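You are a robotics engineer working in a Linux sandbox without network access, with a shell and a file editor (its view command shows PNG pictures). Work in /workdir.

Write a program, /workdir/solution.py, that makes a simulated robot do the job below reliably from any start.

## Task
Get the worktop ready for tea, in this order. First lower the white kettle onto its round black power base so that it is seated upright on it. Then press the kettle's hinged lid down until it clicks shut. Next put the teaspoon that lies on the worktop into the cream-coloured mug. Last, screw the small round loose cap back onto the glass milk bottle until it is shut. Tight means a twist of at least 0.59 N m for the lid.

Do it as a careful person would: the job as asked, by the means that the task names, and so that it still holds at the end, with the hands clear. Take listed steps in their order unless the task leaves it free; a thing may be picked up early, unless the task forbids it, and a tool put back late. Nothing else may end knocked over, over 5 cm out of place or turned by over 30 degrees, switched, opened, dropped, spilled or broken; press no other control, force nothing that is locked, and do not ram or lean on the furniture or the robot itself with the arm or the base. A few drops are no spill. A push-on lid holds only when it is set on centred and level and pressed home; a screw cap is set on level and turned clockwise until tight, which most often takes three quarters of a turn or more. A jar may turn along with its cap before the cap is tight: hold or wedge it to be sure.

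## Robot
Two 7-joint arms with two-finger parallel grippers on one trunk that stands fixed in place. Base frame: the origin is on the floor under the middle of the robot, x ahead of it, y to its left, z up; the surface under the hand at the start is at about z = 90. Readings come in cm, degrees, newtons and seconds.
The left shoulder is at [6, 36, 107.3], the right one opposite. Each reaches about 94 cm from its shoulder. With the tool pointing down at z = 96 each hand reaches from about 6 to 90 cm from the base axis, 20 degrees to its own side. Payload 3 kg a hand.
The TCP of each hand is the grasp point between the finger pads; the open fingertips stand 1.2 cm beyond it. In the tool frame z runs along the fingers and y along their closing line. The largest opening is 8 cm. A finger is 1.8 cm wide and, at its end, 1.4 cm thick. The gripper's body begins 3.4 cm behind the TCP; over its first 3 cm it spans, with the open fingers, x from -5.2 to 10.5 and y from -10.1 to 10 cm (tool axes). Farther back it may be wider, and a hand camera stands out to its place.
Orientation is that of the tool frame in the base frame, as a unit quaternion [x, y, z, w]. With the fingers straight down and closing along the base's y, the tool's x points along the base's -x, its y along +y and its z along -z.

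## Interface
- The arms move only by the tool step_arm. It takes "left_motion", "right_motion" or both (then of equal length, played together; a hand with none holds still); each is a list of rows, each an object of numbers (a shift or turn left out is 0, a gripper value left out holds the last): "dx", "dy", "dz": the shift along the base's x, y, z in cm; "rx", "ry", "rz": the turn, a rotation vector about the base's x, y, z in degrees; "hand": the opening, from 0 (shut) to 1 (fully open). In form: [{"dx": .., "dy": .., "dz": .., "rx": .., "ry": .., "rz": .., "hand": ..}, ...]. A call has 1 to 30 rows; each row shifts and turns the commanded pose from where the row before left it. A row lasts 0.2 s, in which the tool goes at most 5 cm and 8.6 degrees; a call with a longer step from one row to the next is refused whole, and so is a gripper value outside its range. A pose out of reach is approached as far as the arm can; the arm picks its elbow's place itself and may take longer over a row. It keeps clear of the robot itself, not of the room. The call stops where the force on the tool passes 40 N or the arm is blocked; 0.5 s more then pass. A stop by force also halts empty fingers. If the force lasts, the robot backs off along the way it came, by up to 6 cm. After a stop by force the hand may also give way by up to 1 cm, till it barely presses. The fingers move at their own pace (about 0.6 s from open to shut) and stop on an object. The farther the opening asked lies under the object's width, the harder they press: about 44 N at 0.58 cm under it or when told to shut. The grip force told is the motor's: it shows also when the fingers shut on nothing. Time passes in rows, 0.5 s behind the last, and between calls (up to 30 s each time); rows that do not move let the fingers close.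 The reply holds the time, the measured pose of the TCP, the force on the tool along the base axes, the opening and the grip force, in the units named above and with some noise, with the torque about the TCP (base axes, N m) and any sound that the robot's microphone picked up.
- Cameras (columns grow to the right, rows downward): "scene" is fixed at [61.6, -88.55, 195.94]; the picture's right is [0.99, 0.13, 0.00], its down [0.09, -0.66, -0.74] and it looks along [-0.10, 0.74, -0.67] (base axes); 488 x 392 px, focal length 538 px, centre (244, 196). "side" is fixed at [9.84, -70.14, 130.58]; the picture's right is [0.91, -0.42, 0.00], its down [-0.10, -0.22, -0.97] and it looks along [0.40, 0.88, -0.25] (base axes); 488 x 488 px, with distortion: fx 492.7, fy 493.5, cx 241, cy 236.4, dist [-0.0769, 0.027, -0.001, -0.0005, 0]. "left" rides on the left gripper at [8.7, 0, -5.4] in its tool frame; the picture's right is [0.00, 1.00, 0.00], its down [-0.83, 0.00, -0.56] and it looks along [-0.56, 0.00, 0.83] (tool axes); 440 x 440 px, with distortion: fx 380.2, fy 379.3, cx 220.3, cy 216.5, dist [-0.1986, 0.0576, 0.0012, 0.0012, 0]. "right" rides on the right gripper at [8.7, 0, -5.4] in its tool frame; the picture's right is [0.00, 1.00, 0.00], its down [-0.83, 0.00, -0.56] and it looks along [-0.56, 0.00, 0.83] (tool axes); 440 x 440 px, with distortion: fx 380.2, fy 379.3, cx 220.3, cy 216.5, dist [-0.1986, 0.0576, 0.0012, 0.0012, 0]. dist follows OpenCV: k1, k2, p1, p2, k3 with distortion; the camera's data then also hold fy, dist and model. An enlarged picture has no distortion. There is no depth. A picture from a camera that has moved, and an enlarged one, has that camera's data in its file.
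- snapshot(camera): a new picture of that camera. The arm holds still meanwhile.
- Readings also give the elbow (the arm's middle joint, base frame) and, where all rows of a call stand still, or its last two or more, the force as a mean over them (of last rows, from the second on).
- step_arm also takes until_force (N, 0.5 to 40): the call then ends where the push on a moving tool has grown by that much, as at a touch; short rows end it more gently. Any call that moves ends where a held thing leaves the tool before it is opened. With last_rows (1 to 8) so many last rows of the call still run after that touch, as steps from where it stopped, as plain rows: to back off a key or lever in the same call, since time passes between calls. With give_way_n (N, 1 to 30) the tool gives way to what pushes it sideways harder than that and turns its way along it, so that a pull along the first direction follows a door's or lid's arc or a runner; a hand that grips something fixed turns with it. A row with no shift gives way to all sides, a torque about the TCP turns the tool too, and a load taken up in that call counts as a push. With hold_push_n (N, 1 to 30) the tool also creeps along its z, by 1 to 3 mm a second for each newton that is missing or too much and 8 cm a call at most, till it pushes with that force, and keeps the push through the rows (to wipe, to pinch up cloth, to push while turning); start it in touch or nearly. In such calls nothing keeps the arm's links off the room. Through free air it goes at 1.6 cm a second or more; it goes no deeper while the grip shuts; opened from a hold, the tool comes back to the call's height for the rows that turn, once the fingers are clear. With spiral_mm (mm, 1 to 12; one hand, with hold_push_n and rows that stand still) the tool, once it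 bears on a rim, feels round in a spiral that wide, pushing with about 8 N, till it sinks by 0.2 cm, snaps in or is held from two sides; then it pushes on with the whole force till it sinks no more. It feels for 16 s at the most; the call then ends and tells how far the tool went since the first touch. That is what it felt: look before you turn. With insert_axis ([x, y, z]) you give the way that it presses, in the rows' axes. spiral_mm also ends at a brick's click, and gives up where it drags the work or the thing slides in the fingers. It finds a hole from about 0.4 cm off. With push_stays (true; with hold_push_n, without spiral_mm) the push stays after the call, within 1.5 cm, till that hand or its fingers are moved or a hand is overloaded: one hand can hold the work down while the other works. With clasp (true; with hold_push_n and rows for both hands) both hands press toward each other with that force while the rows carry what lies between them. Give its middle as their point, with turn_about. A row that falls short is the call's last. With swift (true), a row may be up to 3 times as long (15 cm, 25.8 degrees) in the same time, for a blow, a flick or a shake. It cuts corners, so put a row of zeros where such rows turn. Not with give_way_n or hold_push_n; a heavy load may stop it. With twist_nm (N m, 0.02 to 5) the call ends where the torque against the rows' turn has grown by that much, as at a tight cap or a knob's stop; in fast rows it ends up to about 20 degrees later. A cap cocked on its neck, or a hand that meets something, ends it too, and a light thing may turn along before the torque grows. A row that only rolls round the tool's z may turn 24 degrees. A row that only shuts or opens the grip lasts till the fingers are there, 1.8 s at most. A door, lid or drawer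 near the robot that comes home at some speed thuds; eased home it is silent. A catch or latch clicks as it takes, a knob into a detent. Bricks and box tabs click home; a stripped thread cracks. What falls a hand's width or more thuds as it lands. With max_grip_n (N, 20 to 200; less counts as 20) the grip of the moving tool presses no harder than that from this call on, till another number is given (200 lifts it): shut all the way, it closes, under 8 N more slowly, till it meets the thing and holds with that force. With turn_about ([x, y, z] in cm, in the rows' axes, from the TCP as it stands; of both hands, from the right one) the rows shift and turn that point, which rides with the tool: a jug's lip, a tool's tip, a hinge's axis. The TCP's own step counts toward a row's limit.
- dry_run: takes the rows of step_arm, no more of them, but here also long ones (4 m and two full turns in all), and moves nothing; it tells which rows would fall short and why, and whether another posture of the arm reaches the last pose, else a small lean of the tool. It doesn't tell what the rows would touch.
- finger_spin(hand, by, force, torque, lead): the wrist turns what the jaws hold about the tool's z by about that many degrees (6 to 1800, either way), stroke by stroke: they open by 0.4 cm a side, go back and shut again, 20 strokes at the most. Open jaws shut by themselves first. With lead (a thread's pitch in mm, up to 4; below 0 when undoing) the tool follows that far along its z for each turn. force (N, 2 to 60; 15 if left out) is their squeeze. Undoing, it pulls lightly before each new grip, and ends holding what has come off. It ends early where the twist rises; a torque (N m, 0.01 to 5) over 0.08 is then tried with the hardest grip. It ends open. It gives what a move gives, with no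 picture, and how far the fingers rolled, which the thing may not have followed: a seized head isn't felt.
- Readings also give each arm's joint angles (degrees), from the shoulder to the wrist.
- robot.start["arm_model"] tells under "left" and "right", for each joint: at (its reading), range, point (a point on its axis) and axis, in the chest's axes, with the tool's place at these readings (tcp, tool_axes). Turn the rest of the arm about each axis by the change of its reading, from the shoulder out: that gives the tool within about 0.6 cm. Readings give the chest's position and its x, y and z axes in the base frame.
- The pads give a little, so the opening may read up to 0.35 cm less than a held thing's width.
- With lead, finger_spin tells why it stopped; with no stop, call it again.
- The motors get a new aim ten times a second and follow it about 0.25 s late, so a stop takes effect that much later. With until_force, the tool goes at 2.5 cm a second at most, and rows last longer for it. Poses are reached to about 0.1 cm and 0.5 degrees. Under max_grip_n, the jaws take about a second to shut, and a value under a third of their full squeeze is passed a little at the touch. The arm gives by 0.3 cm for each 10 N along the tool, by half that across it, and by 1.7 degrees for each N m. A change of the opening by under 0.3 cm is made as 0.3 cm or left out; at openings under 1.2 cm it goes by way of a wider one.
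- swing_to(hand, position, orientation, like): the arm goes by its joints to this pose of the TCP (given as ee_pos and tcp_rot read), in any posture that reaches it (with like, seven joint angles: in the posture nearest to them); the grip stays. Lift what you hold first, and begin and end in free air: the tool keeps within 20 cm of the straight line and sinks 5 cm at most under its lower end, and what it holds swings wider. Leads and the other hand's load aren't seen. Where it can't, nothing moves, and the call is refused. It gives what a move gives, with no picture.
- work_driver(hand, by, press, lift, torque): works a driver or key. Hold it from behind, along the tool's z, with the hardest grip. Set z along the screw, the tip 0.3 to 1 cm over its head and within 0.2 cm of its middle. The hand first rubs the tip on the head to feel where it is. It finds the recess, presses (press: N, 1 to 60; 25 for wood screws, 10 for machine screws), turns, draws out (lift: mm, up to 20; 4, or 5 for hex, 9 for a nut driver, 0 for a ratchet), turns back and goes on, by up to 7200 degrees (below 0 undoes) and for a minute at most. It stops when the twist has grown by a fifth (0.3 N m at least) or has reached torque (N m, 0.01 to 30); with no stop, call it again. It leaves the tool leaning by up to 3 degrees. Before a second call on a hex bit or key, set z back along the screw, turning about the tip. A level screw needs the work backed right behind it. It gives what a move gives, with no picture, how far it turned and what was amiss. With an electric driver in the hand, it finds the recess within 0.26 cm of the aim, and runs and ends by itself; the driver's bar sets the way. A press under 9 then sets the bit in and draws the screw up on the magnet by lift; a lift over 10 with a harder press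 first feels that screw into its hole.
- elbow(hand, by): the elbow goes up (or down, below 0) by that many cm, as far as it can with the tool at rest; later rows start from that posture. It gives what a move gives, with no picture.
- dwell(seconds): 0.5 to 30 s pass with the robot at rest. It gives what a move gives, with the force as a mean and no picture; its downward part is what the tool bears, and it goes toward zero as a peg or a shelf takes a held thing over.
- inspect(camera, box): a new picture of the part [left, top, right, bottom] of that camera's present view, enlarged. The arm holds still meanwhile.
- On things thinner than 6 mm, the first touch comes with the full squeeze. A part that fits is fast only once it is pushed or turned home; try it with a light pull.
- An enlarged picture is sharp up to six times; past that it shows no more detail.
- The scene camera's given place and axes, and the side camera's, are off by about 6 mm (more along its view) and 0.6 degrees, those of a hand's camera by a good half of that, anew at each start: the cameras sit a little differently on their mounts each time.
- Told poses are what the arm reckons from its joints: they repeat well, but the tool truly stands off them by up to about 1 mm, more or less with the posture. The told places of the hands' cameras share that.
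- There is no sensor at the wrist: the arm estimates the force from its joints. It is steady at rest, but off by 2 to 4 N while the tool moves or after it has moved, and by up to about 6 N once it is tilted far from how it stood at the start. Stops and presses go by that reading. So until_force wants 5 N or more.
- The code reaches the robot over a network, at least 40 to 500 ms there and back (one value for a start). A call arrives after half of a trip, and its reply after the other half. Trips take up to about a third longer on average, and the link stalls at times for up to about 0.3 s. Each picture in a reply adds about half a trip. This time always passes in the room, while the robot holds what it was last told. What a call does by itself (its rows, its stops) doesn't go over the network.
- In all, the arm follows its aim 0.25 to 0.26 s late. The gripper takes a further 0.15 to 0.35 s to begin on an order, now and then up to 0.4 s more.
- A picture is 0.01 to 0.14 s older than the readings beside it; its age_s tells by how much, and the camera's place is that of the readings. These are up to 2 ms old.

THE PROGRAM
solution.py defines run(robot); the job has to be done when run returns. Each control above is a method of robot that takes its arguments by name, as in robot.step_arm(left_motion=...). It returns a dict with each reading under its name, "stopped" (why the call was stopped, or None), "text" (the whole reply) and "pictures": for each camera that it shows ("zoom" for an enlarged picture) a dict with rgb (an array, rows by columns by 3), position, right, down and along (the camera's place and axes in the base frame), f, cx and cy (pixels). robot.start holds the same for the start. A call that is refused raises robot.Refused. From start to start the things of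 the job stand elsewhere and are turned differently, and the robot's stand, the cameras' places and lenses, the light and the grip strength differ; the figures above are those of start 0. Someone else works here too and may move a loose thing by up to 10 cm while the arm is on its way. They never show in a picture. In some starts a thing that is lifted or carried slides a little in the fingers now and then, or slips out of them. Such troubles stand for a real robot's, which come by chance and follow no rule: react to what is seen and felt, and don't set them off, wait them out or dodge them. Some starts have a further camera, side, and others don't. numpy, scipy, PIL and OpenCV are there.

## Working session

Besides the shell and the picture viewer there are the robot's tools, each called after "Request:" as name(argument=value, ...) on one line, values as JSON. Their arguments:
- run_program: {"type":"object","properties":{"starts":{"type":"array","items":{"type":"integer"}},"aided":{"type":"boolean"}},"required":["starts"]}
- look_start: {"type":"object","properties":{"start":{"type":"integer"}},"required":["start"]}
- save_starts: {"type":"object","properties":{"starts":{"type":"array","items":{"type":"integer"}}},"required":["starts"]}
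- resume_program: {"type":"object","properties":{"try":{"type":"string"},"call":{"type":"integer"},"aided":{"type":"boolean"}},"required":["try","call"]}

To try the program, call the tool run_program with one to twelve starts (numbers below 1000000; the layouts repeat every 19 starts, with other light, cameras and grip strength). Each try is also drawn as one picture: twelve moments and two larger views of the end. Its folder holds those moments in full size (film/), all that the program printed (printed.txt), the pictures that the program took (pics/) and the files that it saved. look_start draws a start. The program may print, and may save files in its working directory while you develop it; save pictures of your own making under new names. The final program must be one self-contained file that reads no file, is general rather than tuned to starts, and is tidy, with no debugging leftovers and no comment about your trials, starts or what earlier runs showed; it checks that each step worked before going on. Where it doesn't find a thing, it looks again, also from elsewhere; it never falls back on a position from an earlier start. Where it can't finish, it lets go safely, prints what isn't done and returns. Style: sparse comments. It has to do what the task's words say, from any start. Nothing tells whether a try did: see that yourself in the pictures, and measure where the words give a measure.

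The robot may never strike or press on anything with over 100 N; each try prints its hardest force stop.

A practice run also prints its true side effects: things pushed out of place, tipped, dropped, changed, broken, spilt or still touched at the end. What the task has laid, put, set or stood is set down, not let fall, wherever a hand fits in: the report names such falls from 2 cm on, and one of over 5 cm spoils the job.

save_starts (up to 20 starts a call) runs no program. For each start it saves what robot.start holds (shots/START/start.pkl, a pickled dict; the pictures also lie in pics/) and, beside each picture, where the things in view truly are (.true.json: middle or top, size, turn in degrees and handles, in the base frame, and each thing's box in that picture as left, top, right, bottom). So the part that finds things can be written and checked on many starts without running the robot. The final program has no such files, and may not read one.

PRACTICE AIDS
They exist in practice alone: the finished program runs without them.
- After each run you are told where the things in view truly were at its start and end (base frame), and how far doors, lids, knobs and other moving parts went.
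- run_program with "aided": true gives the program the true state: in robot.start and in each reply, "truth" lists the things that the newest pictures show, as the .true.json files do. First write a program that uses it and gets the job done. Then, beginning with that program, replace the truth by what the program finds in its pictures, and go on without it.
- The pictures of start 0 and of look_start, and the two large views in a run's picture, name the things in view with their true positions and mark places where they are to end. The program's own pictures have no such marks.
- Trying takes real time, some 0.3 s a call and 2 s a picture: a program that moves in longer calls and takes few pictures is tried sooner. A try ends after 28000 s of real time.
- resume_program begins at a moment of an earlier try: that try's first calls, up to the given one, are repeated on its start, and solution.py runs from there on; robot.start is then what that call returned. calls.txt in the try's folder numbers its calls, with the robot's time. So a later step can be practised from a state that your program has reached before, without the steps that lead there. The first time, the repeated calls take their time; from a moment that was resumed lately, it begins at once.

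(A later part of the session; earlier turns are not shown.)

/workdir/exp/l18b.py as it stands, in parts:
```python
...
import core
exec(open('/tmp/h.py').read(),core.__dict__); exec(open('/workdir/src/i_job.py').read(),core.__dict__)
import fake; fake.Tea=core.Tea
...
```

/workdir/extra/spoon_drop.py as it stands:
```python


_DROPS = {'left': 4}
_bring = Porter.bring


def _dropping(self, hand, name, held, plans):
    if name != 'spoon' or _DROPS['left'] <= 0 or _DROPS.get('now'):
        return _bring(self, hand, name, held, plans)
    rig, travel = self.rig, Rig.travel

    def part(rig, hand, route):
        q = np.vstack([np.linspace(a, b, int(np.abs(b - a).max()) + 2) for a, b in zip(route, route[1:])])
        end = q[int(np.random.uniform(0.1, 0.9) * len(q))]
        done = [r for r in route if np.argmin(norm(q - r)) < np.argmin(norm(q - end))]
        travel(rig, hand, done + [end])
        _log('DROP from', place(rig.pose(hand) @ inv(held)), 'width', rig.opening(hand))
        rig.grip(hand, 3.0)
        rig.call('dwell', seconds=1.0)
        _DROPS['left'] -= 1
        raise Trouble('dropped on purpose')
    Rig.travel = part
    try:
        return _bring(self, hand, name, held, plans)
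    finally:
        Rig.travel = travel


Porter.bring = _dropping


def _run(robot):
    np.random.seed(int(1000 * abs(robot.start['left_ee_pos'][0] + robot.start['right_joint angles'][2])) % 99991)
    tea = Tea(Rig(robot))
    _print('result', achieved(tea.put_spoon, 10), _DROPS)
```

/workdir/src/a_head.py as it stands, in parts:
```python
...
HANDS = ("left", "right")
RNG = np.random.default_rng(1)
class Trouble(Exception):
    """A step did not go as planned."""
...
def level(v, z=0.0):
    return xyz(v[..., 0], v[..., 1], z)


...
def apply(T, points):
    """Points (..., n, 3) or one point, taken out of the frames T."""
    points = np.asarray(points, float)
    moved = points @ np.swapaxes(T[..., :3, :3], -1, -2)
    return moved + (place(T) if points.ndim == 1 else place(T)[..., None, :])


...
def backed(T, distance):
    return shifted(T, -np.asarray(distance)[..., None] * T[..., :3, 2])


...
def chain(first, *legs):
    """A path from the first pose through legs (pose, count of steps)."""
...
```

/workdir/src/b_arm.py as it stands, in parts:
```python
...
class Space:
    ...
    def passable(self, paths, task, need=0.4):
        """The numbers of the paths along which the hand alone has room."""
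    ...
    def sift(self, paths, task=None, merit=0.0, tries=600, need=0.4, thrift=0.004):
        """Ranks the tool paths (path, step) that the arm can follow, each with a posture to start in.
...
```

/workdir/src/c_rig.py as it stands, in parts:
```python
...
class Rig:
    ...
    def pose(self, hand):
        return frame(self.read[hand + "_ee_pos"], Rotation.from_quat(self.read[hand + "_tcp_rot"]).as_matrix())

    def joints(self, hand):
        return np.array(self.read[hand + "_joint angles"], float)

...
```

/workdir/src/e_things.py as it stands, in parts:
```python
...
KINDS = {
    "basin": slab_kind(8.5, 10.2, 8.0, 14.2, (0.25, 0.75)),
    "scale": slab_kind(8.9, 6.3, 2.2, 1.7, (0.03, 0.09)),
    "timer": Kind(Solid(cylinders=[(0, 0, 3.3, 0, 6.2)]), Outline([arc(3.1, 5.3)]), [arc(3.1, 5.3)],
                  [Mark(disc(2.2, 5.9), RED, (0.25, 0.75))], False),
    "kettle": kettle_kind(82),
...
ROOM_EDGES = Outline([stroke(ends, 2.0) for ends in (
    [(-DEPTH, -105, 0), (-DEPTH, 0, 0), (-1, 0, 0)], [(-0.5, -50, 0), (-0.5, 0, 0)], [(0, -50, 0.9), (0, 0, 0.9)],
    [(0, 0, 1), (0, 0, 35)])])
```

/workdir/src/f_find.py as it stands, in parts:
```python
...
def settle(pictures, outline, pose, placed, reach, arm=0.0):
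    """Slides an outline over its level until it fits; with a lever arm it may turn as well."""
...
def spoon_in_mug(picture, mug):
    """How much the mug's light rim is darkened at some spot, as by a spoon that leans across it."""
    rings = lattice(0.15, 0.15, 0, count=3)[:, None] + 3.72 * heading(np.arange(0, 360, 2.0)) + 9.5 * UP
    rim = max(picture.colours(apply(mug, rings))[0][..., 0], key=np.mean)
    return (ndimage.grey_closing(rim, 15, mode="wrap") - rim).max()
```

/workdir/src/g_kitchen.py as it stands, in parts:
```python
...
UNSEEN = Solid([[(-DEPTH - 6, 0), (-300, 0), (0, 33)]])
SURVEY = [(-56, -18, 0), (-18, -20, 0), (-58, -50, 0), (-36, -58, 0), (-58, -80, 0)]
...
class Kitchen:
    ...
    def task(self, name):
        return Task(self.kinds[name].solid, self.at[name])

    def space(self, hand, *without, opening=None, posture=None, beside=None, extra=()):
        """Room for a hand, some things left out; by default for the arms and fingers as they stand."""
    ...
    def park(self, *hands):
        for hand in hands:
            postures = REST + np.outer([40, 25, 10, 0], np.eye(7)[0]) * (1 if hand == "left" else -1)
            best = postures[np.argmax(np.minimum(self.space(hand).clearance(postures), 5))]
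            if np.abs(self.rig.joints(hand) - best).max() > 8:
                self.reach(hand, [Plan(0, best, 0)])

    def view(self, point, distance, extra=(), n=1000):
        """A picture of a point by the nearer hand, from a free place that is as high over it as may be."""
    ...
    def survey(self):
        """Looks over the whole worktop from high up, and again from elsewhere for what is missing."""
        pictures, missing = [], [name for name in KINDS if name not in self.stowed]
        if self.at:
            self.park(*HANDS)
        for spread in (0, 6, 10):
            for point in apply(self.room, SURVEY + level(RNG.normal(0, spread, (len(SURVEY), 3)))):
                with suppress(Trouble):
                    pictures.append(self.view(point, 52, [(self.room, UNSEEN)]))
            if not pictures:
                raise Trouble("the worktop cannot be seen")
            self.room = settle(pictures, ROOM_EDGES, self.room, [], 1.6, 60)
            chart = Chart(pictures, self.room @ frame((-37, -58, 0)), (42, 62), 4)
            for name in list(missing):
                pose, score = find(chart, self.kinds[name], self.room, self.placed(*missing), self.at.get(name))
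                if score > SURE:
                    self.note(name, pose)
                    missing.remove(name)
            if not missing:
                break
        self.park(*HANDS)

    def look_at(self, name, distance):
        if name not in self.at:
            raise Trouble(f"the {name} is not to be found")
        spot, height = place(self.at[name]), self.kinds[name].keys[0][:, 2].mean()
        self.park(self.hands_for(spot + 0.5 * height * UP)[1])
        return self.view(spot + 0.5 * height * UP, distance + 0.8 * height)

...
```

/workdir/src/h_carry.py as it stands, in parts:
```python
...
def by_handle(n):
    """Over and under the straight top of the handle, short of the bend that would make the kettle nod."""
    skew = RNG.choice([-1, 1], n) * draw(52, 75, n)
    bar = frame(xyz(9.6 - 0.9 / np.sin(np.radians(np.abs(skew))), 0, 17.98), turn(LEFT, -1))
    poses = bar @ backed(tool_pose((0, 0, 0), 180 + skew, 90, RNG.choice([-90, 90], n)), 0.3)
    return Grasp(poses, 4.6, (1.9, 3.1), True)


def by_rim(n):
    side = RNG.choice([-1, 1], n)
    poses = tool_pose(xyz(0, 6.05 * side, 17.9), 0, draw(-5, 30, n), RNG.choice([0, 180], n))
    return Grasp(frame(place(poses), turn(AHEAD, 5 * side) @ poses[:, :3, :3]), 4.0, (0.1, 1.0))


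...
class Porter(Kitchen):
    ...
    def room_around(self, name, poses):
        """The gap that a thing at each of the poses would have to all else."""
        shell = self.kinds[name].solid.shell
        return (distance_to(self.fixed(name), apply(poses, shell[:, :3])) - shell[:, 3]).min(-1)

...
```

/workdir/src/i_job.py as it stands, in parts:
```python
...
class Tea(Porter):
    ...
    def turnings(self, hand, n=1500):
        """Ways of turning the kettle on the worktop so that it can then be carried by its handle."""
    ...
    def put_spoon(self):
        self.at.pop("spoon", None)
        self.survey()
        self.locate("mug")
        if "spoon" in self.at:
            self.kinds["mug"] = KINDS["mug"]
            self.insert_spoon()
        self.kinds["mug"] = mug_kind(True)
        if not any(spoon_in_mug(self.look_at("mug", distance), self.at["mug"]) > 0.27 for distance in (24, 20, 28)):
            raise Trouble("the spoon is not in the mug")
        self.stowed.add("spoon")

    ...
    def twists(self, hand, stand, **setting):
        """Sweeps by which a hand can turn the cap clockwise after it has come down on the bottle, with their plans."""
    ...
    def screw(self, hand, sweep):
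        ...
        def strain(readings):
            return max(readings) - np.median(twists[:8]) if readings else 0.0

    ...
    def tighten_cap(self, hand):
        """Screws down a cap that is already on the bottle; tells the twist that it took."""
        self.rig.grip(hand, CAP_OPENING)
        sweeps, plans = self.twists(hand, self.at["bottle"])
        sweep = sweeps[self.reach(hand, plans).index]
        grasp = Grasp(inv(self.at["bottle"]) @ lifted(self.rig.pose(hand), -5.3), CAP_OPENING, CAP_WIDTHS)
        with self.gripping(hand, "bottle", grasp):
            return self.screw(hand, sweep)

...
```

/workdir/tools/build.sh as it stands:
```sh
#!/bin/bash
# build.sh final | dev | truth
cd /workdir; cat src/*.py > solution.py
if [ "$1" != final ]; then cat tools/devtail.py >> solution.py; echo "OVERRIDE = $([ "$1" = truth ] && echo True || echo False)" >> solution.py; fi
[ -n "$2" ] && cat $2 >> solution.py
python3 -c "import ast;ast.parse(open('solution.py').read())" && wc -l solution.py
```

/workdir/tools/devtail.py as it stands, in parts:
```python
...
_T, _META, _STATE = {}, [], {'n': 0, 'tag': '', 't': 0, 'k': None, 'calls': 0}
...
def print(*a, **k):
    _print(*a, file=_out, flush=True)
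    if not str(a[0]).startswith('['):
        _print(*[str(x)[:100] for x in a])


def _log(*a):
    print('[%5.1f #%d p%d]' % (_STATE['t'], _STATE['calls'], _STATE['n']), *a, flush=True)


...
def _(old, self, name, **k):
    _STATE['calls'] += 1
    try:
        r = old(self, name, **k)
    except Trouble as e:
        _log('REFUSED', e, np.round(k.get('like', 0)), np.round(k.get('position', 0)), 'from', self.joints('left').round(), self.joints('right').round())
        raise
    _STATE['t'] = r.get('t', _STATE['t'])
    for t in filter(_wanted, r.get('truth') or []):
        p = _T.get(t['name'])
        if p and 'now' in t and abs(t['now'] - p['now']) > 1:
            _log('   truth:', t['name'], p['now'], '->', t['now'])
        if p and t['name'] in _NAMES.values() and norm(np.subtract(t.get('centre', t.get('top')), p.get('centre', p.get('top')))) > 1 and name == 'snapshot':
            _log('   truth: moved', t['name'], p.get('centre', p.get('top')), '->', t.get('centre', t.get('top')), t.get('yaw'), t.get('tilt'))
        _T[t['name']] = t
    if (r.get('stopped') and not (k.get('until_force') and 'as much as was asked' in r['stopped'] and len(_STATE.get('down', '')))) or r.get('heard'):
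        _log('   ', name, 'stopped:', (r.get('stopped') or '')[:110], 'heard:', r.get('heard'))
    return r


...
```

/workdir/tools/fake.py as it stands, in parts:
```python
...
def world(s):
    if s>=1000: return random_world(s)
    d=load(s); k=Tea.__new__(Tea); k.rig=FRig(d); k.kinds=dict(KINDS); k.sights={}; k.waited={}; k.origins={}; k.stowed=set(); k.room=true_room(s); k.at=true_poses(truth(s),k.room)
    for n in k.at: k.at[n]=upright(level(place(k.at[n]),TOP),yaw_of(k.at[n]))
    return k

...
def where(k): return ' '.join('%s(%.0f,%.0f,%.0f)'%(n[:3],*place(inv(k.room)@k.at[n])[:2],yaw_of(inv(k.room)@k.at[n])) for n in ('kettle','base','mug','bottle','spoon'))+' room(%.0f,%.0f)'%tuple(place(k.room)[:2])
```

```bash
cd /workdir; python3 - <<'E'
def sub(path, old, new):
    s=open(path).read(); assert s.count(old)==1,(path,old[:60],s.count(old)); open(path,'w').write(s.replace(old,new))
J='src/i_job.py'
sub(J,'max(readings) - np.median(twists[:8]) if','max(readings) - min(np.median(twists[:8]), 0.2) if')
sub(J,'self.rig.pose(hand), -5.3)','self.rig.pose(hand), -5.8)')
sub('tools/devtail.py','''    _STATE['t'] = r.get('t', _STATE['t'])
''','''    _STATE['t'] = r.get('t', _STATE['t'])
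    if name == 'swing_to' and np.abs(self.joints(k['hand']) - k['like']).max() > 5:
        _log('SWING OFF', k['hand'], np.round(k['like']), 'got', self.joints(k['hand']).round())
''')
E
grep -h "twists" runs/045_*/log.txt runs/04[0-4]_*/log.txt 2>/dev/null | awk '{n=0; for(i=1;i<=NF;i++) if($i=="twists") n=i; s=""; for(i=n+1;i<=n+8;i++) s=s" "$i; print s}' | python3 -c "
import sys,numpy as np
print(sorted(float(np.median(list(map(float,l.split())))) for l in sys.stdin if l.strip()))"; tools/build.sh dev extra/spoon_drop.py
```

```text
[-15.0, -10.0, -10.0, -7.5, -7.0, -7.0, -4.0, -3.5, -3.5, -2.5, -2.0, -1.5, 1.0, 1.5, 2.0, 2.0, 2.5, 3.0, 4.0, 5.5, 5.5, 5.5, 6.0, 6.5, 8.5, 12.0, 13.0, 13.5]
2301 solution.py
```

Request:
run_program(starts=[100,101,103,104,106,109], aided=true)

```text
start 100: the program ran to its end; ended at 429 s after 228 calls; force stops 0; side effects: none; picture: runs/052_start100/film.png
truly, at the start (base frame, cm): kettle middle [13.4, 77.2, 99.8], turned 130.0 degrees; kettle base top [57.1, 98.2, 91.7], turned 28.0 degrees; kettle lid middle [12.0, 78.9, 115.6], turned to 81.8 degrees (shut 0.0, open 82.0); teaspoon middle [56.7, 21.1, 90.7], turned 107.0 degrees; mug middle [41.2, 43.1, 94.7], turned 157.0 degrees; glass milk bottle middle [60.6, 58.9, 99.4], turned 63.0 degrees; kitchen scale tare button middle [47.7, 61.1, 91.9], slid to -0.0 (shut 0.0, open 0.2)
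truly, at the end (base frame, cm): kettle middle [13.4, 77.2, 99.8], turned 130.0 degrees; kettle base top [57.1, 98.2, 91.7], turned 28.0 degrees; kettle lid middle [12.0, 78.9, 115.6], turned to 81.8 degrees (shut 0.0, open 82.0); teaspoon middle [42.4, 40.4, 97.0], turned 81.0 degrees; mug middle [41.2, 43.1, 94.7], turned 156.0 degrees; glass milk bottle middle [60.6, 58.9, 99.4], turned 63.0 degrees; lid middle [58.0, 33.9, 90.6], turned -45.0 degrees; kitchen scale tare button middle [47.7, 61.1, 91.9], slid to -0.0 (shut 0.0, open 0.2); kitchen scale middle [49.9, 71.1, 90.9], turned -45.0 degrees
truly, parts that move: kettle lid turns from 0 (shut) to 82 (open) degrees: 81.8 at the start, 81.8 to 81.8 on the way, 81.8 at the end; kitchen scale tare button slides from 0 (shut) to 2 (open) mm: -0 at the start, -0 to -0 on the way, -0 at the end; dial turns from 0 (shut) to 355 (open) degrees: 0 at the start, 0 to 0 on the way, 0 at the end; kettle switch turns from 0 (shut) to 14 (open) degrees: 0 at the start, 0 to 0 on the way, 0 at the end; left crockery cupboard door turns from 0 (shut) to 108 (open) degrees: 0 at the start, 0 to 0 on the way, 0 at the end; top drawer slides from 0 (shut) to 475 (open) mm: 0 at the start, 0 to 0 on the way, 0 at the end; dishwasher power button slides from 0 (shut) to 2 (open) mm: -0 at the start, -0 to -0 on the way, -0 at the end; second drawer slides from 0 (shut) to 475 (open) mm: 0 at the start, 0 to 0 on the way, 0 at the end
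put_spoon: dropped on purpose
put_spoon: dropped on purpose
put_spoon: dropped on purpose
put_spoon: dropped on purpose
result True {'left': 0}

start 101: the program ran to its end; ended at 321 s after 155 calls; force stops 0; side effects: none; picture: runs/052_start101/film.png
truly, at the start (base frame, cm): kettle middle [48.7, 37.1, 99.8], turned -27.0 degrees; kettle base top [94.9, 40.0, 91.7], turned -73.0 degrees; kettle lid middle [50.6, 36.1, 115.6], turned to 81.8 degrees (shut 0.0, open 82.0); teaspoon middle [43.7, -10.0, 90.7], turned -157.0 degrees; mug middle [55.7, 9.0, 94.7], turned -5.0 degrees; glass milk bottle middle [68.3, -1.9, 99.4], turned -151.0 degrees; kettle switch middle [46.4, 27.4, 92.2], turned to 0.0 degrees (shut 0.0, open 14.0); lid middle [55.0, -17.0, 90.6], turned -90.0 degrees; dial middle [69.0, 48.0, 94.8], turned to 0.0 degrees (shut 0.0, open 355.0)
truly, at the end (base frame, cm): kettle middle [48.7, 37.1, 99.8], turned -27.0 degrees; kettle base top [94.9, 40.0, 91.7], turned -73.0 degrees; kettle lid middle [50.6, 36.1, 115.6], turned to 81.8 degrees (shut 0.0, open 82.0); teaspoon middle [50.9, 10.1, 99.7], turned -75.0 degrees; mug middle [55.7, 9.0, 94.7], turned -5.0 degrees; glass milk bottle middle [68.3, -1.9, 99.4], turned -151.0 degrees; kitchen scale tare button middle [66.9, 9.5, 91.9], slid to -0.0 (shut 0.0, open 0.2); kettle switch middle [46.4, 27.4, 92.2], turned to 0.0 degrees (shut 0.0, open 14.0); lid middle [55.0, -17.0, 90.6], turned -90.0 degrees; kitchen scale middle [75.5, 15.0, 90.9], turned -90.0 degrees
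truly, parts that move: kettle lid turns from 0 (shut) to 82 (open) degrees: 81.8 at the start, 81.8 to 81.8 on the way, 81.8 at the end; kettle switch turns from 0 (shut) to 14 (open) degrees: 0 at the start, 0 to 0 on the way, 0 at the end; dial turns from 0 (shut) to 355 (open) degrees: 0 at the start, 0 to 0 on the way, 0 at the end; kitchen scale tare button slides from 0 (shut) to 2 (open) mm: -0 at the start, -0 to -0 on the way, -0 at the end; top drawer slides from 0 (shut) to 475 (open) mm: 0 at the start, 0 to 0 on the way, 0 at the end; pan cupboard door turns from 0 (shut) to 108 (open) degrees: 0 at the start, 0 to 0 on the way, 0 at the end
put_spoon: dropped on purpose
put_spoon: dropped on purpose
result True {'left': 2}

start 103: the program ran to its end; ended at 1074 s after 543 calls; force stops 0; side effects: none; picture: runs/052_start103/film.png
truly, at the start (base frame, cm): kettle middle [46.3, 38.0, 99.8], turned 117.0 degrees; kettle base top [96.7, 46.1, 92.0], turned -110.0 degrees; kettle lid middle [45.3, 39.9, 115.6], turned to 81.8 degrees (shut 0.0, open 82.0); teaspoon middle [49.3, -23.0, 90.7], turned -1.0 degrees; mug middle [42.9, 8.8, 94.7], turned 23.0 degrees; glass milk bottle middle [72.5, -3.9, 99.4], turned -94.0 degrees; lid middle [55.0, -12.0, 90.6], turned -90.0 degrees
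truly, at the end (base frame, cm): kettle middle [46.3, 38.0, 99.8], turned 117.0 degrees; kettle base top [96.7, 46.1, 92.0], turned -110.0 degrees; kettle lid middle [45.3, 39.9, 115.6], turned to 81.8 degrees (shut 0.0, open 82.0); teaspoon middle [15.9, -0.7, 5.1], turned -95.0 degrees; mug middle [47.1, 4.6, 94.7], turned 24.0 degrees; glass milk bottle middle [72.5, -3.9, 99.4], turned -94.0 degrees; lid middle [55.0, -12.0, 90.6], turned -90.0 degrees; kitchen scale tare button middle [66.9, 14.5, 91.9], slid to -0.0 (shut 0.0, open 0.2); top drawer middle [61.3, -26.0, 78.0], slid to -0.0 (shut 0.0, open 47.5)
truly, parts that move: kettle lid turns from 0 (shut) to 82 (open) degrees: 81.8 at the start, 81.8 to 81.8 on the way, 81.8 at the end; kitchen scale tare button slides from 0 (shut) to 2 (open) mm: -0 at the start, -0 to -0 on the way, -0 at the end; top drawer slides from 0 (shut) to 475 (open) mm: 0 at the start, 0 to 0 on the way, -0 at the end; second drawer slides from 0 (shut) to 475 (open) mm: 0 at the start, 0 to 0 on the way, 0 at the end; dial turns from 0 (shut) to 355 (open) degrees: 0 at the start, 0 to 0 on the way, 0 at the end; kettle switch turns from 0 (shut) to 14 (open) degrees: 0 at the start, 0 to 0 on the way, 0 at the end; left crockery cupboard door turns from 0 (shut) to 108 (open) degrees: 0 at the start, 0 to 0 on the way, 0 at the end; right crockery cupboard door turns from 0 (shut) to 108 (open) degrees: 0 at the start, 0 to 0 on the way, 0 at the end
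put_spoon: dropped on purpose
put_spoon: the spoon is not in the mug
put_spoon: the spoon is not in the mug
put_spoon: the spoon is not in the mug
put_spoon: the spoon is not in the mug
put_spoon: the spoon is not to be found
put_spoon: there is no way to take the spoon
put_spoon: the spoon is not to be found
put_spoon: the spoon is not in the mug
put_spoon: the spoon is no longer where it was
result False {'left': 3}

start 104: the program ran to its end; ended at 898 s after 402 calls; force stops 0; side effects: none; picture: runs/052_start104/film.png
truly, at the start (base frame, cm): kettle middle [45.2, 48.3, 99.8], turned -91.0 degrees; kettle base top [98.3, 44.5, 91.7], turned -139.0 degrees; kettle lid middle [45.2, 46.1, 115.6], turned to 81.8 degrees (shut 0.0, open 82.0); teaspoon middle [43.4, 5.7, 90.7], turned -68.0 degrees; mug middle [55.7, 10.2, 94.7], turned 50.0 degrees; glass milk bottle middle [67.4, -1.3, 99.4], turned -1.0 degrees
truly, at the end (base frame, cm): kettle middle [45.2, 48.3, 99.8], turned -91.0 degrees; kettle base top [98.3, 44.5, 91.7], turned -139.0 degrees; kettle lid middle [45.2, 46.1, 115.6], turned to 81.8 degrees (shut 0.0, open 82.0); teaspoon middle [64.5, 18.8, 91.7], turned -148.0 degrees; mug middle [55.7, 10.2, 94.7], turned 50.0 degrees; glass milk bottle middle [67.4, -1.3, 99.4], turned -1.0 degrees; kitchen scale tare button middle [66.9, 14.5, 91.9], slid to -0.0 (shut 0.0, open 0.2); lid middle [55.0, -12.0, 90.6], turned -90.0 degrees; kitchen scale middle [75.5, 20.0, 90.9], turned -90.0 degrees; mug middle [93.0, -7.0, 94.7], turned -120.0 degrees
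truly, parts that move: kettle lid turns from 0 (shut) to 82 (open) degrees: 81.8 at the start, 81.8 to 81.8 on the way, 81.8 at the end; kitchen scale tare button slides from 0 (shut) to 2 (open) mm: -0 at the start, -0 to -0 on the way, -0 at the end; top drawer slides from 0 (shut) to 475 (open) mm: 0 at the start, 0 to 0 on the way, 0 at the end; kettle switch turns from 0 (shut) to 14 (open) degrees: 0 at the start, 0 to 0 on the way, 0 at the end; pan cupboard door turns from 0 (shut) to 108 (open) degrees: 0 at the start, 0 to 0 on the way, 0 at the end; dial turns from 0 (shut) to 355 (open) degrees: 0 at the start, 0 to 0 on the way, 0 at the end; left crockery cupboard door turns from 0 (shut) to 108 (open) degrees: 0 at the start, 0 to 0 on the way, 0 at the end
put_spoon: dropped on purpose
put_spoon: dropped on purpose
put_spoon: dropped on purpose
put_spoon: the spoon is not in the mug
put_spoon: the spoon is not to be found
put_spoon: the spoon is not in the mug
put_spoon: the spoon is not in the mug
result True {'left': 1}

start 106: the program ran to its end; ended at 599 s after 305 calls; force stops 0; side effects: none; picture: runs/052_start106/film.png
truly, at the start (base frame, cm): kettle middle [52.1, 36.8, 99.8], turned 112.0 degrees; kettle base top [98.2, 47.1, 91.7], turned -145.0 degrees; kettle lid middle [51.2, 38.8, 115.6], turned to 81.8 degrees (shut 0.0, open 82.0); teaspoon middle [50.1, -10.4, 90.7], turned -97.0 degrees; mug middle [62.1, 10.0, 94.7], turned -74.0 degrees; glass milk bottle middle [82.2, -8.8, 99.4], turned -117.0 degrees
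truly, at the end (base frame, cm): kettle middle [52.1, 36.8, 99.8], turned 112.0 degrees; kettle base top [98.2, 47.1, 91.7], turned -145.0 degrees; kettle lid middle [51.2, 38.8, 115.6], turned to 81.8 degrees (shut 0.0, open 82.0); teaspoon middle [60.1, 13.5, 97.2], turned -58.0 degrees; mug middle [62.1, 10.0, 94.7], turned -74.0 degrees; glass milk bottle middle [82.2, -8.8, 99.4], turned -117.0 degrees; kitchen scale tare button middle [71.9, 9.5, 91.9], slid to -0.0 (shut 0.0, open 0.2); kitchen scale middle [80.5, 15.0, 90.9], turned -90.0 degrees; lid middle [60.0, -17.0, 90.6], turned -90.0 degrees
truly, parts that move: kettle lid turns from 0 (shut) to 82 (open) degrees: 81.8 at the start, 81.8 to 81.8 on the way, 81.8 at the end; kitchen scale tare button slides from 0 (shut) to 2 (open) mm: -0 at the start, -0 to -0 on the way, -0 at the end; kettle switch turns from 0 (shut) to 14 (open) degrees: 0 at the start, 0 to 0 on the way, 0 at the end; top drawer slides from 0 (shut) to 475 (open) mm: 0 at the start, 0 to 0 on the way, 0 at the end; dial turns from 0 (shut) to 355 (open) degrees: 0 at the start, 0 to 0 on the way, 0 at the end; left crockery cupboard door turns from 0 (shut) to 108 (open) degrees: 0 at the start, 0 to 0 on the way, 0 at the end; pan cupboard door turns from 0 (shut) to 108 (open) degrees: 0 at the start, 0 to 0 on the way, 0 at the end
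put_spoon: the spoon does not come free
put_spoon: the spoon does not come free
put_spoon: dropped on purpose
put_spoon: dropped on purpose
put_spoon: dropped on purpose
result True {'left': 1}

start 109: the program ran to its end; ended at 1044 s after 501 calls; force stops 0; side effects: none; picture: runs/052_start109/film.png
truly, at the start (base frame, cm): kettle middle [46.7, 49.4, 99.8], turned 69.0 degrees; kettle base top [93.8, 44.9, 91.7], turned -11.0 degrees; kettle lid middle [47.4, 51.5, 115.6], turned to 81.8 degrees (shut 0.0, open 82.0); teaspoon middle [57.6, -2.3, 90.7], turned -153.0 degrees; mug middle [54.2, 8.1, 94.7], turned -178.0 degrees; glass milk bottle middle [74.1, 0.6, 99.4], turned 130.0 degrees; crockery cupboard light button middle [83.4, 2.0, 140.6], slid to -0.0 (shut 0.0, open 0.2); kettle switch middle [56.6, 48.3, 92.2], turned to 0.0 degrees (shut 0.0, open 14.0)
truly, at the end (base frame, cm): kettle middle [46.7, 49.4, 99.8], turned 69.0 degrees; kettle base top [93.8, 44.9, 91.7], turned -11.0 degrees; kettle lid middle [47.4, 51.5, 115.6], turned to 81.8 degrees (shut 0.0, open 82.0); teaspoon middle [55.5, -7.5, 91.3], turned 76.0 degrees; mug middle [54.2, 8.1, 94.7], turned -178.0 degrees; glass milk bottle middle [74.1, 0.6, 99.4], turned 130.0 degrees
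truly, parts that move: kettle lid turns from 0 (shut) to 82 (open) degrees: 81.8 at the start, 81.8 to 81.8 on the way, 81.8 at the end; crockery cupboard light button slides from 0 (shut) to 2 (open) mm: -0 at the start, -0 to -0 on the way, -0 at the end; kettle switch turns from 0 (shut) to 14 (open) degrees: 0 at the start, 0 to 0 on the way, 0 at the end; kitchen scale tare button slides from 0 (shut) to 2 (open) mm: -0 at the start, -0 to -0 on the way, -0 at the end; top drawer slides from 0 (shut) to 475 (open) mm: 0 at the start, 0 to 0 on the way, 0 at the end; second drawer slides from 0 (shut) to 475 (open) mm: 0 at the start, 0 to 0 on the way, 0 at the end; dial turns from 0 (shut) to 355 (open) degrees: 0 at the start, 0 to 0 on the way, 0 at the end; left crockery cupboard door turns from 0 (shut) to 108 (open) degrees: 0 at the start, 0 to 0 on the way, 0 at the end
put_spoon: dropped on purpose
put_spoon: dropped on purpose
put_spoon: the left hand does not hold the spoon
put_spoon: dropped on purpose
put_spoon: the spoon is not to be found
put_spoon: the spoon is not in the mug
put_spoon: dropped on purpose
put_spoon: the spoon is not in the mug
put_spoon: the spoon is not in the mug
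put_spoon: there is no way to take the spoon
result False {'left': 0}
```

```bash
cd /workdir; for s in 100 101 103 104 106 109; do echo $s $(grep -h "spoon_in_mug" runs/052_start$s/log.txt | awk '{print $NF}'); done; echo true: $(grep -h spoon_in_mug runs/04[0-7]_*/log.txt runs/05[01]_*/log.txt | awk '{print $NF}' | sort -n | awk '$1>0.2'| tr '\n' ' '); grep -h "find spoon\|DROP\|TROUBLE" runs/052_start109/log.txt | tail -32 | cut -c1-110;  grep -h "find spoon\|DROP\|TROUBLE" runs/052_start104/log.txt | tail -22 | cut -c1-110
```

```text
100 0.63
101 1.36
103 0.06 0.04 0.06 0.06 0.13 0.08 0.06 0.07 0.09 0.10 0.07 0.08 0.14 0.08 0.11
104 0.08 0.07 0.08 0.12 0.10 0.15 0.09 0.05 0.09 0.32
106 0.91
109 0.12 0.11 0.16 0.12 0.16 0.16 0.16 0.10 0.08
true: 0.22 0.33 0.34 0.38 0.43 0.43 0.49 0.50 0.50 0.50 0.51 0.51 0.54 0.57 0.58 0.59 0.59 0.61 0.62 0.63 0.63 0.65 0.67 0.68 0.68 0.68 0.72 0.74 0.77 0.77 0.78 0.86 0.87 0.88 0.93 0.98 1.12 1.13
[320.6 #149 p29] find spoon 0.45 err [ 0.12 -0.12  0.3 ] yaw 0.7 tilt 13
[355.7 #160 p30] TROUBLE the left hand does not hold the spoon
[380.5 #177 p35] find spoon 0.36 err [-0.    0.12  0.4 ] yaw 0.9 tilt 18
[410.5 #187 p37] find spoon 0.58 err [-0.06 -0.2   0.4 ] yaw -0.5 tilt 18
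[447.7 #200 p38] DROP from [ 59.7    4.71 103.87] width 0.66
[453.9 #204 p38] TROUBLE dropped on purpose
[476.6 #220 p43] find spoon 0.28 err [-3.77 42.05  0.  ] yaw 7.7 tilt 0 XXX
[504.4 #229 p45] find spoon 0.18 err [-8.18 55.26  0.  ] yaw 59.6 tilt 0 XXX
[509.7 #232 p46] find spoon 0.24 err [-4.17 42.06  0.  ] yaw 9.3 tilt 0 XXX
[515.8 #235 p47] find spoon 0.21 err [-4.18 42.08  0.  ] yaw 9.1 tilt 0 XXX
[515.8 #235 p47] TROUBLE the spoon is not to be found
[542.4 #251 p52] find spoon 0.22 err [-3.66 42.19  0.  ] yaw 11.9 tilt 0 XXX
[576.0 #268 p57] find spoon 0.21 err [-3.64 42.21  0.  ] yaw 13.1 tilt 0 XXX
[602.4 #283 p62] find spoon 0.21 err [-3.64 42.29  0.  ] yaw 14.1 tilt 0 XXX
[631.1 #297 p66] TROUBLE the spoon is not in the mug
[656.8 #313 p71] find spoon 0.20 err [-3.72 42.49  0.  ] yaw 9.5 tilt 0 XXX
[692.5 #328 p76] find spoon 0.25 err [-0.04 -0.18  0.  ] yaw 0.7 tilt 0
[714.0 #336 p78] find spoon 0.61 err [-0.08  0.06  0.  ] yaw -0.5 tilt 0
[751.2 #348 p79] DROP from [ 57.55  -3.13 105.1 ] width 0.74
[757.4 #352 p79] TROUBLE dropped on purpose
[781.3 #368 p84] find spoon 0.25 err [-2.04 52.24  0.4 ] yaw -25.8 tilt 8 XXX
[815.9 #383 p89] find spoon 0.22 err [ 0.03 -0.39  0.4 ] yaw -169.5 tilt 8
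[842.4 #398 p94] find spoon 0.22 err [ 0.02 -0.38  0.4 ] yaw -169.5 tilt 8
[870.2 #412 p98] TROUBLE the spoon is not in the mug
[894.3 #428 p103] find spoon 0.23 err [-2.19 52.46  0.4 ] yaw -24.3 tilt 8 XXX
[928.8 #443 p108] find spoon 0.22 err [-0.02 -0.57  0.4 ] yaw -172.3 tilt 8
[954.4 #458 p113] find spoon 0.23 err [-0.01 -0.41  0.4 ] yaw -172.4 tilt 8
[982.4 #472 p117] TROUBLE the spoon is not in the mug
[1008.5 #489 p122] find spoon 0.28 err [-15.18  47.71   0.4 ] yaw 90.9 tilt 8 XXX
[1035.4 #497 p124] find spoon 0.10 err [-18.21  35.91   0.4 ] yaw 27.6 tilt 8 XXX
[1040.3 #500 p125] find spoon 0.28 err [-0.74 53.64  0.4 ] yaw -27.9 tilt 8 XXX
[1044.2 #501 p125] TROUBLE there is no way to take the spoon
[314.9 #128 p27] DROP from [ 56.38  13.65 110.27] width 0.66
[321.8 #132 p27] TROUBLE dropped on purpose
[349.4 #148 p32] find spoon 0.11 err [-8.2  -4.86  0.4 ] yaw 177.8 tilt 11 XXX
[384.4 #163 p37] find spoon 0.11 err [35.61 16.24  0.4 ] yaw 145.9 tilt 11 XXX
[414.2 #178 p42] find spoon 0.13 err [-8.12 -5.    0.4 ] yaw 179.5 tilt 11 XXX
[448.9 #193 p46] TROUBLE the spoon is not in the mug
[476.6 #209 p51] find spoon 0.29 err [-28.13 -66.89   0.4 ] yaw 58.3 tilt 11 XXX
[507.4 #218 p53] find spoon 0.07 err [-28.13 -59.79   0.4 ] yaw 47.3 tilt 11 XXX
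[512.8 #221 p54] find spoon 0.09 err [-27.81 -66.86   0.4 ] yaw 60.4 tilt 11 XXX
[518.3 #224 p55] find spoon 0.08 err [-28.08 -66.31   0.4 ] yaw 57.1 tilt 11 XXX
[518.3 #224 p55] TROUBLE the spoon is not to be found
[545.4 #240 p60] find spoon 0.06 err [-25.8   25.09   0.4 ] yaw -72.3 tilt 11 XXX
[583.0 #255 p65] find spoon 0.14 err [35.92 16.21  0.4 ] yaw 141.6 tilt 11 XXX
[612.6 #270 p70] find spoon 0.11 err [36.   16.29  0.4 ] yaw 144.1 tilt 11 XXX
[644.9 #284 p74] TROUBLE the spoon is not in the mug
[674.3 #301 p79] find spoon 0.17 err [-27.49  10.62   0.4 ] yaw 45.7 tilt 11 XXX
[714.0 #317 p84] find spoon 0.10 err [-8.17 -4.89  0.4 ] yaw 178.4 tilt 11 XXX
[746.2 #333 p89] find spoon 0.10 err [43.48  8.37  0.4 ] yaw 52.3 tilt 11 XXX
[777.5 #347 p93] TROUBLE the spoon is not in the mug
[806.2 #363 p98] find spoon 0.07 err [-26.27  24.96   0.4 ] yaw -80.3 tilt 11 XXX
[841.1 #378 p103] find spoon 0.16 err [-16.55  25.76   0.4 ] yaw -3.5 tilt 11 XXX
[870.2 #393 p108] find spoon 0.13 err [-16.37  25.84   0.4 ] yaw -2.7 tilt 11 XXX
```

```bash
cd /workdir; python3 - <<'E'
def sub(path, old, new):
    s=open(path).read(); assert s.count(old)==1,(path,old[:60],s.count(old)); open(path,'w').write(s.replace(old,new))
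J='src/i_job.py'
sub(J,'''        if not any(spoon_in_mug(self.look_at("mug", distance), self.at["mug"]) > 0.27 for distance in (24, 20, 28)):
''','''        signs = (spoon_in_mug(self.look_at("mug", distance), self.at["mug"]) - 0.2 for distance in (24, 20, 28))
        if not any(total > 0.18 for total in itertools.accumulate(signs)):
''')
sub('src/g_kitchen.py','''        """Looks over the whole worktop from high up, and again from elsewhere for what is missing."""
        pictures, missing = [], [name for name in KINDS if name not in self.stowed]
        if self.at:
            self.park(*HANDS)
        for spread in (0, 6, 10):
            for point in apply(self.room, SURVEY + level(RNG.normal(0, spread, (len(SURVEY), 3)))):
                with suppress(Trouble):
                    pictures.append(self.view(point, 52, [(self.room, UNSEEN)]))
            if not pictures:
                raise Trouble("the worktop cannot be seen")
            self.room = settle(pictures, ROOM_EDGES, self.room, [], 1.6, 60)
''','''        """Looks over the worktop from high up, and again for what is missing: from lower down if that is flat."""
        pictures, missing = [], [name for name in KINDS if name not in self.stowed]
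        if self.at:
            self.park(*HANDS)
        for spread in (0, 5, 9):
            low = spread and set(missing) <= {"spoon", "cap"}
            if low:
                pictures.clear()
            for point in apply(self.room, SURVEY + level(RNG.normal(0, spread, (len(SURVEY), 3)))):
                with suppress(Trouble):
                    pictures.append(self.view(point, 32) if low else self.view(point, 52, [(self.room, UNSEEN)]))
            if not pictures:
                raise Trouble("the worktop cannot be seen")
            if not low:
                self.room = settle(pictures, ROOM_EDGES, self.room, [], 1.6, 60)
''')
E
cat > /tmp/k.py <<'E'
import sys; sys.path.insert(0,'/workdir/tools')
from fake import *
k=world(1027); k.park(*HANDS); print(where(k), k.room_around('kettle',k.at['kettle']))
h='left'; K=k.at['kettle']
for name,g in (('handle',by_handle(3000)),('rim',by_rim(3000))):
    for h in HANDS:
        tools=K@g.poses; sp=k.space(h,'kettle',opening=g.opening); paths=chain(backed(tools,9),(tools,3))
        print(name,h,len(sp.passable(paths,k.task('kettle'))),len(sp.sift(paths,k.task('kettle'))))
oc=k.carries
def c(hand,name,*a):
    r=oc(hand,name,*a); print('carries',len(r)); return r
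k.carries=c
for i in range(3): print('turnings',len(k.turnings('left')))
E
OMP_NUM_THREADS=1 python3 /tmp/k.py; grep -h "SWING OFF\|REFUSED" runs/052_*/log.txt | cut -c1-220
```

```text
ket(-60,-21,4) bas(-11,-10,129) mug(-67,-35,-177) bot(-38,-56,85) spo(-54,-64,-22) room(114,57) 3.518581188930442
handle left 1405 0
handle right 1405 0
rim left 957 391
rim right 957 0
carries 1
carries 0
carries 437
turnings 437
carries 3
carries 0
carries 454
turnings 454
carries 4
turnings 0
[ 51.3 #30 p9] SWING OFF left [  5.   7.  18. 103. -10.  91.   2.] got [ 12.   6.  11. 103.  -9.  91.   2.]
[147.8 #84 p22] SWING OFF left [ 37.   2.  -8. 116. -26. 103. -11.] got [ 32.   2.  -2. 116. -26. 104. -11.]
[118.5 #58 p11] SWING OFF left [  22.    4.  -20.   75.  -15.   90. -148.] got [  17.    4.  -14.   75.  -15.   90. -148.]
[215.1 #100 p19] SWING OFF right [ 13.  -2. -12.  92.   3.  92. -35.] got [ 19.  -2. -18.  92.   2.  92. -35.]
[231.5 #109 p21] SWING OFF left [  43.    4.    5.   76.  -22.   84. -152.] got [  34.    4.   15.   76.  -23.   84. -152.]
[293.2 #142 p32] SWING OFF left [ 38.  13.  -2.  66. -27.  97. -85.] got [ 33.  14.   4.  66. -28.  97. -84.]
[315.2 #150 p34] SWING OFF left [ 38.   2.  -4.  91.  -8. 104. -12.] got [ 33.   2.   2.  91.  -8. 104. -12.]
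[ 71.9 #34 p10] SWING OFF left [ 53.  -4.  -3. 101. -13.  74. -52.] got [ 47.  -4.   2. 101. -13.  74. -53.]
[112.5 #53 p12] SWING OFF left [  2.   6.  -2.  87. -30.  57. -97.] got [  7.   6.  -8.  87. -29.  56. -98.]
[144.2 #65 p16] SWING OFF left [  12.    5.   13.   82.  -36.  101. -110.] got [   7.    5.   18.   82.  -37.  101. -110.]
[217.0 #104 p28] SWING OFF left [ 47.  -8. -17. 115.  14.  92.  29.] got [ 40.  -7. -10. 115.  15.  93.  28.]
[273.6 #133 p37] SWING OFF left [  20.   -5.   12.   96.   -3.   69. -178.] got [  15.   -5.   16.   96.   -3.   69. -178.]
[335.6 #164 p46] SWING OFF left [ 43.   3.  -7.  94.   6. 112.  20.] got [ 38.   3.  -1.  94.   6. 111.  20.]
[338.9 #167 p47] SWING OFF left [ 35.  13. -12.  89.  20. 116.  18.] got [ 30.  13.  -6.  89.  19. 116.  19.]
[342.5 #170 p48] SWING OFF left [ 25.   1.   3.  87.  11. 120.  10.] got [ 32.   1.  -3.  87.  11. 120.  10.]
[385.4 #190 p54] SWING OFF left [  39.   -1.  -39.   81.  -14.   84. -143.] got [  29.   -1.  -29.   81.  -14.   84. -143.]
[398.5 #199 p57] SWING OFF left [  36.    2.   -0.   88.  -38.   63. -118.] got [  42.    2.   -7.   88.  -37.   63. -118.]
[466.6 #238 p68] SWING OFF left [ 40.  -4. -28.  79.  -6. 107. -55.] got [ 33.  -4. -22.  79.  -5. 107. -55.]
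[477.9 #245 p70] SWING OFF left [  63.   -9.  -36.   86.   -6.   77. -167.] got [  56.   -9.  -30.   87.   -5.   77. -168.]
[481.9 #248 p71] SWING OFF left [  45.   -2.  -26.  103.   13.   38. -186.] got [  54.   -2.  -35.  103.   12.   38. -186.]
[518.6 #263 p76] SWING OFF left [  63.    2.  -41.   90.  -24.   50. -121.] got [  52.    2.  -30.   90.  -24.   50. -121.]
[568.6 #287 p83] SWING OFF left [ 42.   0.  -3.  97.   1. 111.   3.] got [ 37.   0.   2.  97.   1. 111.   3.]
[572.3 #290 p84] SWING OFF left [ 42.   3.  -6.  85.   5. 120.  10.] got [ 35.   3.   1.  85.   5. 120.  10.]
[576.0 #293 p85] SWING OFF left [ 21.   2.   8. 105.  12. 101.  16.] got [ 32.   2.  -2. 105.  12. 101.  16.]
[659.3 #339 p100] SWING OFF right [  3.  -1.  28.  74. -14. 107. -42.] got [ -3.  -1.  34.  74. -14. 107. -42.]
[713.3 #366 p107] SWING OFF left [  54.    4.  -31.   70.  -13.   94. -132.] got [  46.    4.  -21.   70.  -14.   94. -132.]
[746.6 #378 p110] SWING OFF left [ 40.  -8. -14. 107.  12. 105.   4.] got [ 34.  -8.  -9. 106.  12. 105.   3.]
[773.2 #393 p114] SWING OFF left [  27.   -2.   14.   82.  -27.   89. -129.] got [  21.   -2.   21.   82.  -27.   89. -129.]
[906.6 #460 p134] SWING OFF right [-33.  -5.  14.  82.  37. 137.  19.] got [-27.  -5.   9.  82.  36. 137.  19.]
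[981.3 #497 p145] SWING OFF left [  12.    0.  -10.   96.  -21.   41. -154.] got [  18.    0.  -15.   95.  -22.   41. -154.]
[986.2 #500 p146] SWING OFF left [  16.    2.   10.   76.   -2.   85. -170.] got [  28.    2.   -2.   76.   -2.   85. -170.]
[990.5 #503 p147] SWING OFF left [  32.    2.  -20.   78.   11.   66. -164.] got [  21.    2.   -8.   77.   11.   66. -164.]
[1014.8 #517 p151] SWING OFF left [  31.   -1.    8.   83.  -23.   96. -156.] got [  38.   -1.    2.   84.  -23.   95. -156.]
[121.5 #51 p11] SWING OFF left [ 47.   6. -20.  77. -44. 120. -72.] got [ 40.   6. -12.  76. -45. 121. -71.]
[232.2 #95 p19] SWING OFF left [  55.  -10.  -28.  102.  -48.   95. -102.] got [  49.   -9.  -24.  102.  -47.   95. -103.]
[337.6 #140 p29] SWING OFF left [  60.    2.  -25.   75.  -26.  100. -108.] got [  51.    2.  -15.   75.  -26.  100. -107.]
[539.4 #235 p58] SWING OFF left [ 26.  -6. -32. 105.  60.  67. 100.] got [ 32.  -6. -38. 105.  59.  67. 101.]
[602.1 #262 p67] SWING OFF right [ 30.   4.   9.  61.   1. 131.  11.] got [ 21.   4.  19.  61.  -0. 131.  12.]
[638.8 #279 p72] SWING OFF left [ 23.   2.  19. 111. -28.  78. -54.] got [ 30.   2.  11. 111. -28.  78. -54.]
[643.4 #282 p73] SWING OFF left [ 43.  -3.   2. 103. -34.  81. -97.] got [ 32.  -3.  13. 102. -34.  81. -97.]
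[693.0 #303 p79] SWING OFF left [  26.    4.    1.   88.  -44.  104. -115.] got [  21.    4.    6.   87.  -44.  104. -115.]
[714.0 #318 p84] REFUSED swing_to was refused: it found no way there; nothing moved [ 13. -69.  19. 134. -32. 100. -90.] [ 24.  33. 137.] from [  8.   1.  19.  90. -26.  67. -85.] [-29.  -9.  20.  98.  31. 108.  23.]
[821.6 #364 p98] SWING OFF left [  21.    6.  -18.   77.  -29.   92. -145.] got [  16.    6.  -12.   76.  -30.   93. -144.]
[835.2 #373 p101] SWING OFF left [ 43.   3. -15.  83. -34.  71. -92.] got [ 36.   3.  -7.  83. -34.  71. -92.]
[851.2 #379 p103] SWING OFF left [ 23.   5.   0.  85. -32.  98. -95.] got [ 32.   5. -10.  85. -32.  98. -96.]
[864.3 #388 p106] SWING OFF right [-19.  -2.  30.  81.  30.  97.  68.] got [-27.  -2.  37.  80.  30.  97.  68.]
[139.1 #72 p17] SWING OFF right [-21.   3.  49. 114.   7.  79.  25.] got [-13.   3.  41. 114.   8.  79.  25.]
[194.5 #101 p22] SWING OFF right [-12.  15.  33.  69.  25.  84.  82.] got [-8. 14. 28. 69. 26. 84. 81.]
[197.9 #104 p23] SWING OFF right [ -9.   3.  16.  80.  23. 109.  66.] got [-16.   3.  23.  80.  22. 109.  66.]
[284.2 #145 p30] SWING OFF right [ 1.  5. -4. 86. 49. 94. 44.] got [-5.  4.  2. 86. 48. 93. 44.]
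[384.1 #193 p37] SWING OFF right [ 24.  -1.  19. 130. -34.  46. -88.] got [ 16.  -2.  27. 130. -34.  46. -88.]
[456.4 #230 p44] SWING OFF left [ 25.   5.   4. 106.   0.  84.  28.] got [ 18.   5.  12. 106.  -0.  84.  29.]
[563.8 #284 p56] SWING OFF left [-10. -60.  21. 131. -18.  90. -82.] got [ 16. -53.  10. 129. -31.  99. -67.]
[569.9 #288 p57] SWING OFF left [  18.   -1.   16.   86.  -13.   71. -148.] got [  13.   -1.   21.   86.  -13.   71. -148.]
[ 19.5 #14 p5] SWING OFF left [ 19.  -0. -14.  88.  38. 101.  86.] got [ 12.  -0.  -7.  88.  38. 101.  86.]
[ 23.1 #17 p6] SWING OFF left [ 19.  -7. -12.  98.  42.  79.  67.] got [13. -7. -7. 98. 43. 80. 67.]
[122.4 #62 p12] SWING OFF right [ -58.  -44.   72.  131.   17.   65. -137.] got [ -56.  -40.   70.  131.   12.   64. -133.]
[214.0 #100 p19] SWING OFF left [ 46.  12.  -3.  76. -23. 112. -34.] got [ 41.  12.   3.  76. -24. 112. -33.]
[282.3 #133 p24] SWING OFF left [ 16.  -6.  10.  76.  19. 118.  60.] got [ 24.  -6.   3.  76.  19. 118.  61.]
[427.0 #191 p37] SWING OFF left [ 59.   5. -13. 126. -60.  40. -78.] got [ 52.   5.  -6. 126. -61.  41. -77.]
[459.0 #206 p38] SWING OFF left [ 10.  -3.  -8.  77.   8. 120.  55.] got [ 16.  -3. -13.  78.   8. 120.  55.]
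[463.3 #209 p39] SWING OFF left [ 12.  10. -25.  83.  40.  65.  87.] got [  7.  10. -20.  82.  39.  65.  87.]
[467.4 #212 p40] SWING OFF left [ 20.  -1. -16.  79.  38. 103. 100.] got [ 15.  -1. -10.  79.  38. 103. 100.]
[471.1 #215 p41] SWING OFF left [  7.  16. -21.  76.  66.  90. 101.] got [  3.  16. -16.  76.  64.  89. 101.]
[536.7 #246 p50] SWING OFF left [ 19.   2. -21.  83.  42. 101.  41.] got [ 11.   2. -12.  82.  42. 101.  41.]
[559.7 #255 p53] REFUSED swing_to was refused: it found no way there; nothing moved [  4.  22. -22.  58.  43.  77.  95.] [ 78.  40. 137.] from [ 15.   5. -10.  69.  10. 113.  90.] [-17. -19.  41.  93.  -4. 116. -21.]
[559.7 #256 p53] REFUSED swing_to was refused: it found no way there; nothing moved [-14.  21.   5.  59.  31.  74.  99.] [ 78.  40. 137.] from [ 15.   5. -10.  69.  10. 113.  90.] [-17. -19.  41.  93.  -4. 116. -21.]
[641.5 #302 p67] SWING OFF left [ 31.  11. -23.  78. -38.  74. -81.] got [ 26.  11. -17.  77. -40.  74. -80.]
[650.6 #308 p69] SWING OFF left [  24.    5.   -1.   77.  -17.   72. -114.] got [  29.    5.   -7.   77.  -16.   72. -114.]
[673.7 #314 p71] SWING OFF left [  31.    8.  -15.   77.  -37.   97. -139.] got [  26.    8.  -10.   77.  -37.   97. -138.]
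[763.1 #354 p79] SWING OFF left [ -4.   1. -11.  77.  24. 106.  95.] got [  1.   1. -16.  77.  24. 106.  95.]
[802.1 #372 p85] SWING OFF left [ 14.   2. -25.  98.  44.  45. 101.] got [  9.   2. -19.  98.  44.  45. 102.]
[810.2 #378 p87] SWING OFF left [34. -1. -5. 93. 23. 70. 98.] got [28. -1.  0. 93. 23. 71. 98.]
[888.2 #423 p101] SWING OFF left [ 21.   0. -31.  99.  62.  86.  70.] got [ 12.   0. -22.  99.  62.  86.  70.]
[920.1 #435 p105] SWING OFF left [ -3.  -6. -14.  75.  52. 116.  91.] got [-12.  -6.  -7.  74.  53. 116.  90.]
[949.3 #453 p111] SWING OFF left [ 12.   9.  12.  60.  28. 104.  94.] got [  7.   9.  18.  61.  27. 104.  95.]
[1003.2 #484 p120] SWING OFF left [ 32.  -0. -11.  85. -16.  79. -84.] got [ 26.  -0.  -5.  85. -16.  79. -84.]
```

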